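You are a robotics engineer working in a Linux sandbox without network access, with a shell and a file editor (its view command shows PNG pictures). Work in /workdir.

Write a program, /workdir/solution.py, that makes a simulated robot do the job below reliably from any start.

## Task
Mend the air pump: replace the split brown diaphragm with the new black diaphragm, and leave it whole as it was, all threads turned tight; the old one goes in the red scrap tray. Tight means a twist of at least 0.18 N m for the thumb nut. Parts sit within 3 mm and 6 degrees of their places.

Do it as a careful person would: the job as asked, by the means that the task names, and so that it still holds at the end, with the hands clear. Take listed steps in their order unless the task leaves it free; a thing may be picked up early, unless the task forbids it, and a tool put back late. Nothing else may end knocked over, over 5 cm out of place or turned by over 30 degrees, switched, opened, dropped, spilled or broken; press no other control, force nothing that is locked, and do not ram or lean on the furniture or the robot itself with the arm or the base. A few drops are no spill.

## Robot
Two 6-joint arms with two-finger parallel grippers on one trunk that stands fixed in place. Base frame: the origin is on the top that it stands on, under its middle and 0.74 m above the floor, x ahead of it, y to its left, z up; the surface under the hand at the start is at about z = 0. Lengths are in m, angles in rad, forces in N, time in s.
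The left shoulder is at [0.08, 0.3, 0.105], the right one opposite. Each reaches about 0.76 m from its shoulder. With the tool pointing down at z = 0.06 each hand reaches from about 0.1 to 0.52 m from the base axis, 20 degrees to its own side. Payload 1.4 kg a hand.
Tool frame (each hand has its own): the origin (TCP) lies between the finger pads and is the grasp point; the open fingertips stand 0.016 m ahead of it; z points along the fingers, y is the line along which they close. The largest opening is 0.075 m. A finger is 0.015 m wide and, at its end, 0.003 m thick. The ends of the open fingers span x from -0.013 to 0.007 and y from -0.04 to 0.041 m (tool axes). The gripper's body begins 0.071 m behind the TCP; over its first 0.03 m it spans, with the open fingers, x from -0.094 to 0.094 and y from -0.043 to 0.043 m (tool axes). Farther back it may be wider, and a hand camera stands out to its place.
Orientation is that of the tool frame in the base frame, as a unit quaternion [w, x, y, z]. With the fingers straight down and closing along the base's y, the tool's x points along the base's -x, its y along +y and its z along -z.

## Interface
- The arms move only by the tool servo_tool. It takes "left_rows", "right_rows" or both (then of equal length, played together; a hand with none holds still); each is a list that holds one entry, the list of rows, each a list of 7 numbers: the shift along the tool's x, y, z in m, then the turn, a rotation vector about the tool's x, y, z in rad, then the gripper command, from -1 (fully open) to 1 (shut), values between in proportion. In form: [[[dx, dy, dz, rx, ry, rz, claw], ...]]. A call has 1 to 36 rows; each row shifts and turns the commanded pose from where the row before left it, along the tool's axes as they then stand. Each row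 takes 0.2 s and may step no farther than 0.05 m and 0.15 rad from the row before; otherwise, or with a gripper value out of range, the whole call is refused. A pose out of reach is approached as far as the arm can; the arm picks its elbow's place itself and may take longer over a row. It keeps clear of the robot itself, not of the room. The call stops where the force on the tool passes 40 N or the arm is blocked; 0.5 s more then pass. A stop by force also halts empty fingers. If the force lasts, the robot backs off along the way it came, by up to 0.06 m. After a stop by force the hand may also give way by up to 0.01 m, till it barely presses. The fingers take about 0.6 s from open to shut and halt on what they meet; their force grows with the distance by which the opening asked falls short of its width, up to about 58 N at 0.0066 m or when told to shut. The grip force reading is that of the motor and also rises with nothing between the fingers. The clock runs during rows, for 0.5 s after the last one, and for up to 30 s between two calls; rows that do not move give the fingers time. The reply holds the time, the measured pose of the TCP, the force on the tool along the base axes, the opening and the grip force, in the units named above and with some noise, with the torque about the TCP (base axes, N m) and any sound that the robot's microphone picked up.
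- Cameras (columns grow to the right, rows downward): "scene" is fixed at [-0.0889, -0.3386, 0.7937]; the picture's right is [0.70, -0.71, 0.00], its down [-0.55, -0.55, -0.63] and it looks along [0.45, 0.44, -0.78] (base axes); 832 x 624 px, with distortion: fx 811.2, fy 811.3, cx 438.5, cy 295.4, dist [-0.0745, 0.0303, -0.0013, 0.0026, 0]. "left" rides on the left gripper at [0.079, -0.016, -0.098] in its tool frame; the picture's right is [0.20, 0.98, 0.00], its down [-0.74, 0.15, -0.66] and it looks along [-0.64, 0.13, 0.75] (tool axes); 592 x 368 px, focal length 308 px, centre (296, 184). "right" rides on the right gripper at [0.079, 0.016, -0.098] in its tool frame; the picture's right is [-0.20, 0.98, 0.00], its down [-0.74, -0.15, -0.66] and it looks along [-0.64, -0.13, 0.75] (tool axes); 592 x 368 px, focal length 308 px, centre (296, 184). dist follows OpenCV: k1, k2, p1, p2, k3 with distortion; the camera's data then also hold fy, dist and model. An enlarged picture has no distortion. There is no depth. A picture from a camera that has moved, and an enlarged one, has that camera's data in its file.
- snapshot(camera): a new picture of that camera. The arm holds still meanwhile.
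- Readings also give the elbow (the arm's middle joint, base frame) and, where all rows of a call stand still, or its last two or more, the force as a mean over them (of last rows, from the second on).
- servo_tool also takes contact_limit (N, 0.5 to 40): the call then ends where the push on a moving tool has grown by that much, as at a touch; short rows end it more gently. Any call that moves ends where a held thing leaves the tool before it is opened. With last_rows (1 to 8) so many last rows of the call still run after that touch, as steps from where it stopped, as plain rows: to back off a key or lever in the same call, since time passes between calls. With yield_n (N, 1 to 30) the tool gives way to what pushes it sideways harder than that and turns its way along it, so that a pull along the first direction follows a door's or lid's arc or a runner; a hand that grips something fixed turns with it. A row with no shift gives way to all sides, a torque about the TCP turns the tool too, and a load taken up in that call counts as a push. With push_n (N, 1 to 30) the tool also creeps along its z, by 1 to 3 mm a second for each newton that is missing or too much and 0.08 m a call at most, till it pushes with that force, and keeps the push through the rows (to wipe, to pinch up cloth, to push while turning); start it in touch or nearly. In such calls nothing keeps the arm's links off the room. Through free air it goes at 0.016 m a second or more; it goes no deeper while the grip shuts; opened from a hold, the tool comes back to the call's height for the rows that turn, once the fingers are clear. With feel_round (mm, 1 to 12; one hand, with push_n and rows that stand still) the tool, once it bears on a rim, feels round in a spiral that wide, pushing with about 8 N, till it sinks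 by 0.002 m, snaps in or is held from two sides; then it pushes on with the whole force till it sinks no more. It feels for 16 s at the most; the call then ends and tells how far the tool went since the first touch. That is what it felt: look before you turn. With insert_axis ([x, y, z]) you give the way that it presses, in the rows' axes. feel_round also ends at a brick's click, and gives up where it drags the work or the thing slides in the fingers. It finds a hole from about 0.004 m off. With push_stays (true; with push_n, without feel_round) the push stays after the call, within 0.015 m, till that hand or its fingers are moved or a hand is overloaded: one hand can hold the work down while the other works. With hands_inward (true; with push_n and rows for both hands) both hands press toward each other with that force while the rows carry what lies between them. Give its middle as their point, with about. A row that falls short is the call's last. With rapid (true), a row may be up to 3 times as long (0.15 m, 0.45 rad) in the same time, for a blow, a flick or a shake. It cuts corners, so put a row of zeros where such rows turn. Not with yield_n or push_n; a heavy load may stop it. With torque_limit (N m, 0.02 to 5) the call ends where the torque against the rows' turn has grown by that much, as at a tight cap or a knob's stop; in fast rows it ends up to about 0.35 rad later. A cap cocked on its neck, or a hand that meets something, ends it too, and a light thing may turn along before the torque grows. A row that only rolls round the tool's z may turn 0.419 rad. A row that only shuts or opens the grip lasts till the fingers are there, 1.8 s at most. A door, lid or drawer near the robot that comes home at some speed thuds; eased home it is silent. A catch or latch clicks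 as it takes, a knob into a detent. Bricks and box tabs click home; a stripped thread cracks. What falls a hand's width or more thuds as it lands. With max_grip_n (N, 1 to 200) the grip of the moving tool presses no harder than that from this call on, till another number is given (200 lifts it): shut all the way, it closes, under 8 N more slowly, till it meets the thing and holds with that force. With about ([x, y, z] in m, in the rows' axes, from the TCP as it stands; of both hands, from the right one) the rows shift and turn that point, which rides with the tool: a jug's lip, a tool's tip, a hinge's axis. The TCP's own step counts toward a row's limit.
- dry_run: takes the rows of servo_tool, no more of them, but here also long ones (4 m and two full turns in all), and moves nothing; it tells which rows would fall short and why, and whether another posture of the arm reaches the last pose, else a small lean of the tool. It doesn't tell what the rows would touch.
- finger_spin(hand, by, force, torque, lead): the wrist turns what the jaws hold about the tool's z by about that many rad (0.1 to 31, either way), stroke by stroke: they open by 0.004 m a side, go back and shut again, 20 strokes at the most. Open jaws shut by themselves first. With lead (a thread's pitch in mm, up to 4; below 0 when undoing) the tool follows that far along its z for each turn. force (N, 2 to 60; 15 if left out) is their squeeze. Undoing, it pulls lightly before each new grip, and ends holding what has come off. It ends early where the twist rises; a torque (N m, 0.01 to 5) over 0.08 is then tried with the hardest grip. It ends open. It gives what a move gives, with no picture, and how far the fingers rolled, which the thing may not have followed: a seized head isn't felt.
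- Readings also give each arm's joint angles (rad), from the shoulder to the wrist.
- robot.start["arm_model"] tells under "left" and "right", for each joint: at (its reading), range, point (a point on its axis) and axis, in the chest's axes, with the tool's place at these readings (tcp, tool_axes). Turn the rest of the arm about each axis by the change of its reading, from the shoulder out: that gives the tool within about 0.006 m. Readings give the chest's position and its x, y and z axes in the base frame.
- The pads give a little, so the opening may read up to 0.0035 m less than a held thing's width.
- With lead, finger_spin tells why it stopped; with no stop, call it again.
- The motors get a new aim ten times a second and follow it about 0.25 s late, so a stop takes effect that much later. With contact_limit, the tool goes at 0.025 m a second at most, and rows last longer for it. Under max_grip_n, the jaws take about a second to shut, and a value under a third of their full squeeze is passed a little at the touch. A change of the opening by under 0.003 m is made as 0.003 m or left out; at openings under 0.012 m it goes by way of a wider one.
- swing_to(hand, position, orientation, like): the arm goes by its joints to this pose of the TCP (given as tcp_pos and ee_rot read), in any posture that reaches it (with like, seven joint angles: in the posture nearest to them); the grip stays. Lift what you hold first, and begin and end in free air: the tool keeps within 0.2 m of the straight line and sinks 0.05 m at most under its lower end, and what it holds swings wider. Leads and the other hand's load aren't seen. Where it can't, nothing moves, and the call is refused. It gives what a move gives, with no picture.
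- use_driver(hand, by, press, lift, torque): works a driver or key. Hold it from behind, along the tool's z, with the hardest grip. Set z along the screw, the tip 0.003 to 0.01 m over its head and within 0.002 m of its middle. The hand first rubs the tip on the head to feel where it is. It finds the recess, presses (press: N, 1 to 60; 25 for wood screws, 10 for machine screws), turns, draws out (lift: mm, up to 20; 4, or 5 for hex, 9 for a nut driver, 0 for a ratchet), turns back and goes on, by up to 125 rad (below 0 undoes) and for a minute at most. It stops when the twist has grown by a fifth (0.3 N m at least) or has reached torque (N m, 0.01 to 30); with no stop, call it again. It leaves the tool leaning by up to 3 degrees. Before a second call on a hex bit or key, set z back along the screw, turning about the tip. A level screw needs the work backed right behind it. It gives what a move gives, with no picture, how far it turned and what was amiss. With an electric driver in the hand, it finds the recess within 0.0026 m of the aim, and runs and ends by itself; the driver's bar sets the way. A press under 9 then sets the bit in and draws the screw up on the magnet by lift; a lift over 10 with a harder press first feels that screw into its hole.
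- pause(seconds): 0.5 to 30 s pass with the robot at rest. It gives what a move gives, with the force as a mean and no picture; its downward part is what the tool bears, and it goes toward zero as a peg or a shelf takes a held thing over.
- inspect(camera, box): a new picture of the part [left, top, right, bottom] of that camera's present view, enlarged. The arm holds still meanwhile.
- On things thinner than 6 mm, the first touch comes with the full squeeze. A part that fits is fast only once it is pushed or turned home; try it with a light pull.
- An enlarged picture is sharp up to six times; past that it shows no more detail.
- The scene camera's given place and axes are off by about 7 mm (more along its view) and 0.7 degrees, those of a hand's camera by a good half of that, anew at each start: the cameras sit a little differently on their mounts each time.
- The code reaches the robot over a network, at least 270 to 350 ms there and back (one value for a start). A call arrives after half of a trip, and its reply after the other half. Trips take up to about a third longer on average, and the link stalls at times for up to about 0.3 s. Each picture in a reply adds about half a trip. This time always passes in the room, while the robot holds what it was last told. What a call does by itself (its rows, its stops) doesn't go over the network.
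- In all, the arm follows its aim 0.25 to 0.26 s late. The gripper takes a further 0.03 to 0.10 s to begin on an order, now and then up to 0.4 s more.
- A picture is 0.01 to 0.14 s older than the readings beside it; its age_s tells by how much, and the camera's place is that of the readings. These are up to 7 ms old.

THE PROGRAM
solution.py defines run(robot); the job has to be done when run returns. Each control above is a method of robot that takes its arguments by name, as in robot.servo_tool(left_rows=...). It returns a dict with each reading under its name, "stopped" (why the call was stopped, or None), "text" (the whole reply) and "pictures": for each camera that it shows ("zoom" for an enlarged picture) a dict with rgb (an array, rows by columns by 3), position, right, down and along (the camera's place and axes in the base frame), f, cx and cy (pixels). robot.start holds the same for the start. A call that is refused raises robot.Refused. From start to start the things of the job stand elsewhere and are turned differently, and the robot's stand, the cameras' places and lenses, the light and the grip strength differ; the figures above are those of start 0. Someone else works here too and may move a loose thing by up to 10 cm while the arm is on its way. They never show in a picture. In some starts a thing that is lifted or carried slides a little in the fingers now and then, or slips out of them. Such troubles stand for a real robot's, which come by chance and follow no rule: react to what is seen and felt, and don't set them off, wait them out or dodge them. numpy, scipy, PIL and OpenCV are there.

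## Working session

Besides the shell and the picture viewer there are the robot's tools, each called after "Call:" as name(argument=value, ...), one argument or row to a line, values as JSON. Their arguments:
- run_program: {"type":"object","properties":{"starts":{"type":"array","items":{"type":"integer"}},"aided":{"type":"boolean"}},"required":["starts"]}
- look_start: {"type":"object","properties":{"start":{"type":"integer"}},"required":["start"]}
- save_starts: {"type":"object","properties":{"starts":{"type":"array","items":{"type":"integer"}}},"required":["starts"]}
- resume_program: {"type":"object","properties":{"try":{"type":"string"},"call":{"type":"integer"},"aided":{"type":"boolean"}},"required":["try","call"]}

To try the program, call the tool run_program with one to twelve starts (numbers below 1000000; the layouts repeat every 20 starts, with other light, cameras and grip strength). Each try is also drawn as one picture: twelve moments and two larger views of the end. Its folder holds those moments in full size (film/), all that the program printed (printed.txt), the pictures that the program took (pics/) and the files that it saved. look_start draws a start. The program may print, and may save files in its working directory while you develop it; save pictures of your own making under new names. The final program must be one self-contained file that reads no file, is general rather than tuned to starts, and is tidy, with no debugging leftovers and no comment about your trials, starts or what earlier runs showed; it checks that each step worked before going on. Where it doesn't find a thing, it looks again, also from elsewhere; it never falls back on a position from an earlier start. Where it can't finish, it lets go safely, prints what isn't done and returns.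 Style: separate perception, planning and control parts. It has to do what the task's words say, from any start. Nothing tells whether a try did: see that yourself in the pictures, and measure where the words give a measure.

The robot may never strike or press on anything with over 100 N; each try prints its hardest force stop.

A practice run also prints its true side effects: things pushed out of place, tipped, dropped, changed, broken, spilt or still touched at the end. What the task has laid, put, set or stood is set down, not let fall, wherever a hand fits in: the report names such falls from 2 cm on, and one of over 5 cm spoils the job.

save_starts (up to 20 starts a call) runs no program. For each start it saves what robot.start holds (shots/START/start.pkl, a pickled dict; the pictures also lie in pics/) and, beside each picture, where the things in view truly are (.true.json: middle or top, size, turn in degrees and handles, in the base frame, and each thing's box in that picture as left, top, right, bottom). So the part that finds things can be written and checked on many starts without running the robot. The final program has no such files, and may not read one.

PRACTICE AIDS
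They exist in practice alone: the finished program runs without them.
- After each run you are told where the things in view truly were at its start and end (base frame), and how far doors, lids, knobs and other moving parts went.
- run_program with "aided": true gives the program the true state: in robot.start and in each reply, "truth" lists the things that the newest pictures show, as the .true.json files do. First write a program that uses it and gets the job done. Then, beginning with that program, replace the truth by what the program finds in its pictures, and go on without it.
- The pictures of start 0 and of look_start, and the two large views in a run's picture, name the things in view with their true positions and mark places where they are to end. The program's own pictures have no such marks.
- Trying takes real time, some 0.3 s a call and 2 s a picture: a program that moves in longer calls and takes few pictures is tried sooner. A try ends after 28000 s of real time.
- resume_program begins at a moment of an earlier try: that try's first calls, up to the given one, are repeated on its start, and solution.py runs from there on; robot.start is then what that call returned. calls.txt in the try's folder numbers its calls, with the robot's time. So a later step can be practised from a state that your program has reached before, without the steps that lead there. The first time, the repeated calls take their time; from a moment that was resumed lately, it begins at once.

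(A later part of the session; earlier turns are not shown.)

View /workdir/v/a.png

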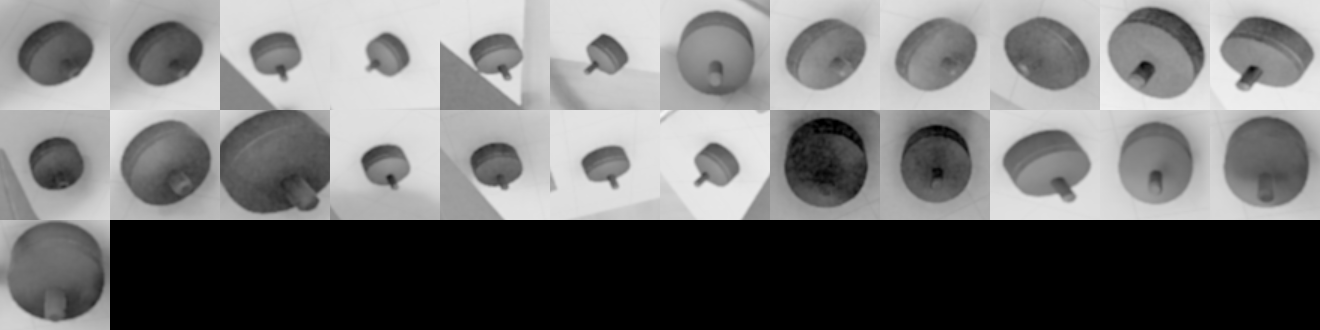

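```bash
cd /workdir; ls; wc -l src/*
```

```text
all.sh
build.sh
ck
dev
ev.py
exp.py
hs.py
kin.py
lg.py
lib0.py
lib1.py
mg.py
mont.py
off.py
pics
pr.sh
rect.py
runs
shots
solution.py
src
st.sh
start0
sub.py
summ.py
t1.py
t10.py
t11.py
t12.py
t13.py
t14.py
t15.py
t16.py
t17.py
t18.py
t19.py
t2.py
t20.py
t21.py
t22.py
t23.py
t24.py
t25.py
t26.py
t27.py
t28.py
t29.py
t3.py
t30.py
t31.py
t32.py
t33.py
t34.py
t35.py
t36.py
t37.py
t4.py
t40.py
t41.py
t42.py
t43.py
t5.py
t6.py
t7.py
t8.py
t9.py
tr.sh
v
vis0.py
vis1.py
   110 src/00_head.py
   225 src/10_view.py
   160 src/20_shapes.py
    41 src/22_board.py
    43 src/25_fingers.py
   162 src/30_parts.py
   180 src/32_find.py
   148 src/40_kin.py
    97 src/42_clear.py
   212 src/45_plan.py
   112 src/47_two.py
   171 src/50_hand.py
   161 src/55_station.py
   197 src/57_skills.py
   340 src/60_job.py
  2359 total
```

```bash
cd /workdir; cat src/00_head.py src/10_view.py src/20_shapes.py
```

```text
"""Mend the air pump: swap its split diaphragm for the new one and close it up again.

The grid printed on the project board serves as a calibration plate. Every picture is registered
to it, which tells where a hand truly is, and the parts are found by fitting their edges.
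"""
from copy import copy
from dataclasses import dataclass, replace
from functools import cache, cached_property, partial
from itertools import groupby, islice, product

import cv2
import numpy as np
from numpy.linalg import inv, norm
from scipy.spatial import ConvexHull, cKDTree
from scipy.spatial.transform import Rotation

MM = 0.001
DEG = np.pi / 180
UP = np.array([0.0, 0.0, 1.0])
ZERO = np.zeros(3)


class Trouble(Exception):
    """A step has not worked."""


class Lost(Trouble):
    """A part is not where it was thought to be."""

    def __init__(self, part, how="is not to be seen where it was"):
        super().__init__(f"the {part.name} {how}")
        self.part = part


# ======================================================================================
# Geometry: poses are 4 x 4 matrices
# ======================================================================================

def rot(vector):
    return cv2.Rodrigues(np.asarray(vector, float))[0]


def rotvec(R):
    return Rotation.from_matrix(R).as_rotvec()


def frame(R=np.eye(3), p=(0, 0, 0)):
    T = np.eye(4)
    T[:3, :3], T[:3, 3] = R, p
    return T


def flat(x=0.0, y=0.0, z=0.0, yaw=0.0):
    return frame(rot([0, 0, yaw]), (x, y, z))


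def apply(T, points):
    return np.asarray(points) @ T[:3, :3].T + T[:3, 3]


def raised(T, dz):
    return flat(z=dz) @ T


def nudged(T, twist):
    """T shifted and turned about its own origin, along the axes of the frame it is given in."""
    return frame(rot(twist[3:]) @ T[:3, :3], T[:3, 3] + twist[:3])


def difference(A, B):
    """The twist that nudges A onto B."""
    return np.r_[B[:3, 3] - A[:3, 3], rotvec(B[:3, :3] @ A[:3, :3].T)]


def between(A, B, shift, turn):
    """Poses on the straight way from A to B, without A."""
    twist = difference(A, B)
    count = max(1, int(np.ceil(max(norm(twist[:3]) / shift, norm(twist[3:]) / turn))))
    return [nudged(A, twist * (k + 1) / count) for k in range(count)]


def about(point, turn):
    """The motion that turns by a rotation vector about a point."""
    R = rot(turn)
    return frame(R, point - R @ point)


def unit(v):
    return np.asarray(v, float) / max(norm(v), 1e-12)


def wrap(angle):
    return (angle + np.pi) % (2 * np.pi) - np.pi


def angle_about(axis, a, b):
    return np.arctan2(axis @ np.cross(a, b), a @ b - (axis @ a) * (axis @ b))


def yaw_of(T):
    return np.arctan2(T[1, 0], T[0, 0])


def tilt_of(T):
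    return np.arccos(np.clip(T[2, 2], -1, 1))


def pointing_down(position, heading, lean=0.0):
    """A tool pose with the fingers down, leaning toward the heading, along which the hand's camera looks."""
    return frame(rot([0, 0, heading]) @ rot([0, -lean, 0]) @ np.diag([-1.0, 1.0, -1.0]), position)


# ======================================================================================
# Perception: pictures, and the board's grid as a calibration plate
# ======================================================================================

BOARD_TOP = 9 * MM
BOARD_HALF = np.array([300, 145]) * MM
GRID_PITCH = 40 * MM
GRID_PHASE = np.array([0, 5]) * MM


def sample(image, uv):
    """Bilinear samples at pixel positions of any shape."""
    count = uv[..., 0].size
    table = np.zeros((-(-max(count, 1) // 512) * 512, 2), np.float32)
    table[:count] = uv.reshape(-1, 2)
    values = cv2.remap(image, table.reshape(-1, 512, 2), None, cv2.INTER_LINEAR, borderMode=cv2.BORDER_REPLICATE)
    return values.reshape((len(table),) + image.shape[2:])[:count].reshape(uv.shape[:-1] + image.shape[2:])


def derivative(image, du, dv):
    return cv2.Sobel(image, cv2.CV_32F, du, dv, ksize=3) / (8 if du + dv == 1 else 4)


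class View:
    """An undistorted picture with its camera's pose, as given and as best known."""

    def __init__(self, picture):
        self.f = float(picture["f"])
        self.centre = np.array([picture["cx"], picture["cy"]], float) - 0.5
        self.rgb = np.ascontiguousarray(picture["rgb"])
        self.size = np.array(self.rgb.shape[1::-1])
        if picture.get("dist") is not None:
            lens, ideal = (np.array([[self.f, 0, self.centre[0]], [0, fy, self.centre[1]], [0, 0, 1]])
                           for fy in (picture["fy"], self.f))
            self.rgb = cv2.undistort(self.rgb, lens, np.array(picture["dist"], float), None, ideal)
        u, _, vt = np.linalg.svd(np.array([picture["right"], picture["down"], picture["along"]], float).T)
        self.given = frame(u @ vt, picture["position"])
        self.pose = self.given.copy()
        self.covered = np.zeros(self.rgb.shape[:2], np.uint8)
        self.registered, self.grey, self.matches = False, None, {}

    @property
    def eye(self):
        return self.pose[:3, 3]

    def project(self, points):
        local = apply(inv(self.pose), points)
        return np.clip(local[..., :2] / np.maximum(local[..., 2:], 1e-4) * self.f + self.centre, -2e4, 2e4)

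    def rays(self, uv):
        uv = np.asarray(uv, float)
        return np.concatenate([(uv - self.centre) / self.f, np.ones(uv.shape[:-1] + (1,))], -1)

    def on_plane(self, uv, z, pose=None):
        pose = self.pose if pose is None else pose
        rays = self.rays(uv) @ pose[:3, :3].T
        return pose[:3, 3] + rays * (z - pose[2, 3]) / np.minimum(rays[..., 2:], -1e-3)

    def shows(self, uv, margin=3):
        inside = (uv > margin).all(-1) & (uv < self.size - 1 - margin).all(-1)
        return inside & (sample(self.covered, uv) == 0)

    def mask(self, clouds):
        """The pixels within the outline of any of these clouds of points."""
        mask = np.zeros(self.rgb.shape[:2], np.uint8)
        for cloud in clouds:
            ahead = cloud[apply(inv(self.pose), cloud)[:, 2] > 5 * MM]
            if len(ahead):
                cv2.fillConvexPoly(mask, cv2.convexHull(np.round(self.project(ahead)).astype(np.int32)), 1)
        return mask

    @cached_property
    def tones(self):
        """Brightness, red over green and blue over green, as logarithms."""
        log = np.log(cv2.GaussianBlur(self.rgb.astype(np.float32), (0, 0), 0.8) + 3)
        return np.dstack([log.mean(2), log[..., 0] - log[..., 1], log[..., 2] - log[..., 1]])

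    def balance(self, board, fallback):
        """Takes the board's grey as the measure for colours."""
        spots = np.mgrid[-1:1:70j, -1:1:35j].reshape(2, -1).T * (BOARD_HALF - 0.01)
        spots = apply(board, np.c_[spots, np.full(len(spots), BOARD_TOP)])
        uv = self.project(spots)
        tones = sample(self.tones, uv[self.shows(uv)])
        self.grey = fallback
        if len(tones) > 150:
            light = tones[tones[:, 0] >= np.median(tones[:, 0])]
            tint = np.median(light[:, 1:], axis=0)
            greys = tones[norm(tones[:, 1:] - tint, axis=1) < 0.08]
            if len(greys) > 0.3 * len(tones):
                self.grey = np.r_[np.percentile(greys[:, 0], 60), tint].astype(np.float32)

    def match(self, colour):
        """From 0 to 1, how well each pixel has a colour, which is given as the ranges of its tones over the grey."""
        if colour not in self.matches:
            low, high = np.array(colour, np.float32).T + self.grey
            within = np.minimum(self.tones - low, high - self.tones) / np.float32([0.2, 0.06, 0.06])
            self.matches[colour] = np.clip(within.min(2) + 0.5, 0, 1)
        return self.matches[colour]

    @cached_property
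    def gradients(self):
        colour = cv2.GaussianBlur(self.rgb.astype(np.float32), (0, 0), 0.9) + 14
        features = np.dstack([np.sqrt(colour.mean(2)) / 7, 1.5 * np.log(colour[..., 0] / colour[..., 1]),
                              1.5 * np.log(colour[..., 2] / colour[..., 1])])
        return derivative(features, 1, 0), derivative(features, 0, 1)


def line_filter(angle, width=1.1, length=3.5):
    """Answers to a thin dark line whose normal has this angle."""
    v, u = np.mgrid[-8:9, -8:9]
    across, along = (u * np.cos(angle) + v * np.sin(angle)) / width, (v * np.cos(angle) - u * np.sin(angle)) / length
    bell = np.exp(-(across ** 2 + along ** 2) / 2)
    kernel = bell * (across ** 2 - (bell * across ** 2).sum() / bell.sum())
    return (kernel / norm(kernel)).astype(np.float32)


def thin_lines(view):
    """Points on thin dark lines over grey ground that stand out from the grain, and the lines' normals."""
    rgb = view.rgb.astype(np.float32)
    grey, angles = rgb.mean(2), np.arange(12) * np.pi / 12
    answers = np.array([cv2.filter2D(grey, -1, line_filter(angle)) for angle in angles])
    strength = answers.max(0)
    crosswise = np.take_along_axis(answers, (answers.argmax(0)[None] + 6) % 12, 0)[0]
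    grain = cv2.medianBlur(np.clip(np.abs(crosswise) * 20, 0, 255).astype(np.uint8), 25) / 20 + 0.25
    rows, columns = np.nonzero((strength > 4.5 * grain) & (strength > 3 * np.abs(crosswise)) & (view.covered == 0))
    angle = np.angle(np.exp(2j * angles) @ np.maximum(answers[:, rows, columns], 0) ** 2) / 2
    points, normals = np.c_[columns, rows].astype(float), np.c_[np.cos(angle), np.sin(angle)]
    left, middle, right = (sample(strength, points + k * normals) for k in (-1, 0, 1))
    keep = (middle >= left) & (middle > right)
    offsets = 0.5 * (left - right)[keep] / (left - 2 * middle + right)[keep]
    points, normals = points[keep] + offsets[:, None] * normals[keep], normals[keep]

    along = np.arange(-4, 5, 2)[:, None, None] * normals[:, ::-1] * [-1, 1]
    before, middle, after = (sample(grey, points + along + 3 * k * normals).mean(0) for k in (-1, 0, 1))
    depth = np.minimum(before, after) - middle
    colour = sample(cv2.GaussianBlur(rgb, (0, 0), 2), points)
    keep = ((depth > 0.25 * np.abs(before - after)) & (depth < 0.3 * middle) & view.shows(points, 5)
            & (np.ptp(colour, axis=1) < 0.33 * (colour.max(1) + 5)) & (middle > 30))
    return points[keep], normals[keep]


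class GridFit:
    """Finds a camera's pose in the board's frame from the grid lines in its picture."""

    def __init__(self, view, guess, doubt):
        self.view, self.guess, self.doubt, self.prior = view, guess, doubt, inv(doubt)
        points, normals = thin_lines(view)
        ground = view.on_plane(points, BOARD_TOP, guess)
        keep = (np.abs(ground[:, :2]) < BOARD_HALF + 0.01 + 3 * np.sqrt(doubt[0, 0])).all(1)
        keep &= norm(ground - guess[:3, 3], axis=1) < max(0.5, 2 * guess[2, 3])
        self.rays, self.normals, self.index = view.rays(points[keep]), normals[keep], np.arange(keep.sum())

    def slants(self, R, family=None):
        """How far each point's direction is from that of the grid lines of the nearer family, and that family."""
        directions = [R[k, :2] - self.rays[:, :2] * R[k, 2] for k in (1, 0)]
        slants = np.array([(d * self.normals).sum(1) / norm(d, axis=1) for d in directions]).T
        family = np.abs(slants).argmin(1) if family is None else family
        return slants[self.index, family], family

    def slopes(self, R, family):
        rays = self.rays @ R.T
        return rays[self.index, family] / -np.minimum(rays[:, 2], -1e-3)

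    def orientation(self):
        """The camera's turn from the lines' directions alone."""
        R = self.guess[:3, :3]
        for scale in (0.2, 0.15, 0.1, 0.07, 0.05, 0.04):
            error, family = self.slants(R)
            J = np.array([self.slants(rot(1e-4 * axis) @ R, family)[0] - error for axis in np.eye(3)]).T / 1e-4
            weighted = J.T / (1 + (error / scale) ** 2) ** 2
            R = rot(-np.linalg.solve(weighted @ J + 0.5 * np.eye(3), weighted @ error)) @ R
        return R

    def placed(self, R, pivot):
        """The camera, so turned about the pivot, shifted to agree with the lines' spacing and phase."""
        near = apply(self.guess, pivot) - R @ pivot
        slant, family = self.slants(R)
        slopes = self.slopes(R, family)
        heights = near[2] - BOARD_TOP + np.linspace(-3, 3, 31) * min(np.sqrt(self.doubt[2, 2]), 8 * MM)
        waves = np.array([np.exp(2j * np.pi * heights[:, None] * slopes[(family == k) & (np.abs(slant) < 0.15)]
                                 / GRID_PITCH).sum(1) for k in (0, 1)])
        best = np.abs(waves).sum(0).argmax()
        xy = GRID_PHASE - np.angle(waves[:, best]) / (2 * np.pi) * GRID_PITCH
        return frame(R, np.r_[xy + GRID_PITCH * np.round((near[:2] - xy) / GRID_PITCH), heights[best] + BOARD_TOP])

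    def misses(self, T, family, lines):
        planes = np.zeros((len(lines), 3))
        planes[self.index, family], planes[:, 2] = T[2, 3] - BOARD_TOP, lines - T[:2, 3][family]
        planes = planes @ T[:3, :3]
        return (planes * self.rays).sum(1) / norm(planes[:, :2], axis=1) * self.view.f

    def refine(self, T):
        """A score, the pose, the information that the lines hold on it, and how many points of each family fit."""
        for scale in (8, 6, 4, 3, 2, 1.5, 1, 0.7, 0.5):
            slant, family = self.slants(T[:3, :3])
            place = T[:2, 3][family] + self.slopes(T[:3, :3], family) * (T[2, 3] - BOARD_TOP)
            lines = GRID_PHASE[family] + GRID_PITCH * np.round((place - GRID_PHASE[family]) / GRID_PITCH)
            error = self.misses(T, family, lines)
            J = np.array([self.misses(nudged(T, 1e-5 * step), family, lines) - error for step in np.eye(6)]).T / 1e-5
            weights = 1 / (1 + (error / scale) ** 2 + (slant / 0.12) ** 4) ** 2
            weighted = J.T * weights / (4 * max(scale, 1) ** 2)
            off, information = difference(T, self.guess), weighted @ J
            T = nudged(T, np.linalg.solve(information + self.prior, self.prior @ off - weighted @ error))
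        counts = np.bincount(family[(np.abs(error) < 0.8) & (np.abs(slant) < 0.15)], minlength=2)
        return weights.sum() - off @ self.prior @ off, T, information, counts


def register(view, board, doubt, pivot):
    """Sets the view's pose from the grid and returns its covariance, or None if the grid is not made out.

    `doubt` is the covariance of the view's present pose, and `pivot` the point that is best known in it.
    """
    spin = np.kron(np.eye(2), board[:3, :3])
    grid = GridFit(view, inv(board) @ view.pose, spin.T @ doubt @ spin)
    if len(grid.index) < 80:
        return None
    starts = grid.guess, grid.placed(grid.guess[:3, :3], pivot), grid.placed(grid.orientation(), pivot)
    _, T, information, counts = max((grid.refine(start) for start in starts), key=lambda result: result[0])
    off = difference(grid.guess, T)
    if counts.min() < 40 or counts.sum() < 0.4 * len(grid.index) or off @ grid.prior @ off > 60:
        return None
    view.pose, view.registered = board @ T, True
    return spin @ inv(information + 0.01 * grid.prior) @ spin.T


# ======================================================================================
# Perception: fitting the edges of known shapes to pictures
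# ======================================================================================

def points_along(a, b, step):
    count = max(2, int(norm(np.subtract(b, a)) / step))
    shares = (np.arange(count)[:, None] + 0.5) / count
    return a + shares * np.subtract(b, a), np.tile(unit(np.subtract(b, a)), (count, 1))


class Wire:
    """Straight edges that hide nothing."""
    normals, sharp = None, True

    def __init__(self, segments):
        self.segments = np.array(segments, float)

    def edges(self, eye, step):
        return [points_along(a, b, step) for a, b in self.segments]


class Box(Wire):
    """Corners in millimetres; the edges of one that is not sharp are not looked for in pictures."""

    def __init__(self, low, high, sharp=True):
        low, high, self.sharp = np.array(low) * MM, np.array(high) * MM, sharp
        corners = [np.where(pick, high, low) for pick in np.ndindex(2, 2, 2)]
        super().__init__([(a, b) for a in corners for b in corners if (b > a).sum() == 1 and (b >= a).all()])
        self.normals, self.offsets = np.r_[np.eye(3), -np.eye(3)], np.r_[high, -low]


class Cylinder:
    """Upright, on the x axis, in millimetres; without a top it is just a circle, as the rim of a hole is."""
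    sharp = True

    def __init__(self, x, radius, bottom, top=None):
        self.middle, self.radius = np.array([x * MM, 0, 0]), radius * MM
        self.heights, self.normals = [z * MM for z in (bottom, top) if z is not None], None
        if top is not None:
            sides = self.spokes(np.arange(20) * np.pi / 10)
            self.normals = np.r_[sides, [UP, -UP]]
            self.offsets = np.r_[sides @ self.middle + 0.985 * self.radius, top * MM, -bottom * MM]

    @staticmethod
    def spokes(angles):
        return np.c_[np.cos(angles), np.sin(angles), np.zeros(len(angles))]

    def edges(self, eye, step):
        spokes = self.spokes(np.linspace(0, 2 * np.pi, max(12, int(2 * np.pi * self.radius / step)), endpoint=False))
        edges = [(self.middle + self.radius * spokes + UP * z, np.cross(UP, spokes)) for z in self.heights]
        x, y, _ = eye - self.middle
        if len(self.heights) == 2 and np.hypot(x, y) > 1.2 * self.radius:
            for spoke in self.spokes(np.arctan2(y, x) + np.array([-1, 1]) * np.arccos(self.radius / np.hypot(x, y))):
                edges.append(points_along(*(self.middle + self.radius * spoke + UP * z for z in self.heights), step))
        return edges


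class Placed:
    """A shape that is moved to a pose, and perhaps squashed with it."""

    def __init__(self, shape, pose):
        self.shape, self.pose, self.normals, self.sharp = shape, pose, None, shape.sharp
        if shape.normals is not None:
            self.normals = shape.normals @ inv(pose[:3, :3])
            self.offsets = shape.offsets + self.normals @ pose[:3, 3]

    def edges(self, eye, step):
        return [(apply(self.pose, points), directions @ self.pose[:3, :3].T)
                for points, directions in self.shape.edges(apply(inv(self.pose), eye), step)]


def placed(shapes, pose):
    return [Placed(shape, pose) for shape in shapes]


def edge_points(shapes, step=6 * MM):
    return np.vstack([points for shape in shapes for points, _ in shape.edges(UP, step)])


def hits(eye, rays, shapes):
    """Where each ray first meets one of the shapes, in lengths of that ray."""
    first = np.full(len(rays), np.inf)
    for shape in shapes:
        if shape.normals is not None:
            slopes = rays @ shape.normals.T + 1e-12
            crossings = (shape.offsets - 0.1 * MM - shape.normals @ eye) / slopes
            enter = np.where(slopes < 0, crossings, 0).max(1)
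            leave = np.where(slopes > 0, crossings, np.inf).min(1)
            first = np.where(enter < leave, np.minimum(first, enter), first)
    return first


def outline(view, shapes, pose, others=()):
    """The edge points that should show: in the shape's frame, as pixels, and the edges' outward normals there."""
    eye = apply(inv(pose), view.eye)
    step = max(4 * norm(eye) / view.f, 0.5 * MM)
    edges = [edge for shape in shapes if shape.sharp for edge in shape.edges(eye, step)]
    points, directions = (np.vstack(column) for column in zip(*edges))
    keep = view.shows(view.project(apply(pose, points)))
    points, directions = points[keep], directions[keep]
    world = apply(pose, points)
    keep = np.minimum(hits(eye, points - eye, shapes), hits(view.eye, world - view.eye, others)) > 1
    points, directions, uv = points[keep], directions[keep], view.project(world[keep])
    along = view.project(apply(pose, points + 1e-4 * directions)) - uv
    along /= norm(along, axis=1, keepdims=True) + 1e-12
    normals = along[:, ::-1] * [-1, 1]
    inward = ((uv - uv.sum(0) / max(len(uv), 1)) * normals).sum(1) < 0
    return points, uv, np.where(inward[:, None], -normals, normals)


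def nearest_edges(view, uv, normals, reach):
    """For each point, the offset along its normal to an edge in the picture, and how clear that edge is."""
    offsets = np.arange(-np.ceil(2.5 * reach), np.ceil(2.5 * reach) + 0.1, 0.5)
    du, dv = (sample(gradient, uv[:, None] + normals[:, None] * offsets[:, None]) for gradient in view.gradients)
    nu, nv = normals[:, 0, None, None], normals[:, 1, None, None]
    across, along = norm(du * nu + dv * nv, axis=-1), norm(du * nv - dv * nu, axis=-1)
    middle = across[:, 1:-1]
    peaks = (middle >= across[:, :-2]) & (middle > across[:, 2:]) & (middle > 2 * along[:, 1:-1])
    clarity = peaks * middle ** 2 / (middle ** 2 + 0.025 ** 2)
    best, index = (clarity * np.exp(-0.5 * (offsets[1:-1] / reach) ** 2)).argmax(1), np.arange(len(uv))
    left, centre, right = (across[index, best + k] for k in range(3))
    shift = np.clip(0.25 * (left - right) / np.minimum(left - 2 * centre + right, -1e-9), -0.5, 0.5)
    return offsets[best + 1] + shift, clarity[index, best]


def moved(pose, twist):
    return pose @ frame(rot(twist[3:]), twist[:3])


class Fit:
    """The pose at which the shapes' edges best match the views.

    `spread` tells how far the pose may lie from the guess, along and about the shapes' own axes. `support` is
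    the share of the edge points that were found. Light makes outlines swell or shrink a little, which is allowed for.
    """
    SWELL = 0.25 * MM

    def __init__(self, views, shapes, guess, spread, others=(), start=None, reaches=(6, 4, 3, 2, 1.5, 1, 1)):
        self.pose, swell = (guess if start is None else start).copy(), 0.0
        prior = np.diag(np.maximum(np.r_[spread, self.SWELL], 1e-6) ** -2.0)
        for reach in reaches:
            off = inv(guess) @ self.pose
            information, pull = prior.copy(), -prior @ np.r_[off[:3, 3], rotvec(off[:3, :3]), swell]
            self.found = self.count = 0
            for view in views:
                points, uv, normals = outline(view, shapes(view) if callable(shapes) else shapes, self.pose, others)
                scale = view.f / norm(apply(self.pose, points) - view.eye, axis=1)
                offsets, clarity = nearest_edges(view, uv + normals * (swell * scale)[:, None], normals, reach)
                J = np.array([((view.project(apply(moved(self.pose, 1e-5 * step), points)) - uv) * normals).sum(1) / 1e-5
                              for step in np.eye(6)] + [scale]).T
                weighted = J.T * clarity / (1 + (offsets / reach) ** 2) ** 2 / 4
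                information += weighted @ J
                pull += weighted @ offsets
                self.found += clarity[np.abs(offsets) < 1.2].sum()
                self.count += len(points)
            step = np.linalg.solve(information, pull)
            self.pose, swell = moved(self.pose, step[:6]), swell + step[6]
        self.support = self.found / max(self.count, 1)
```

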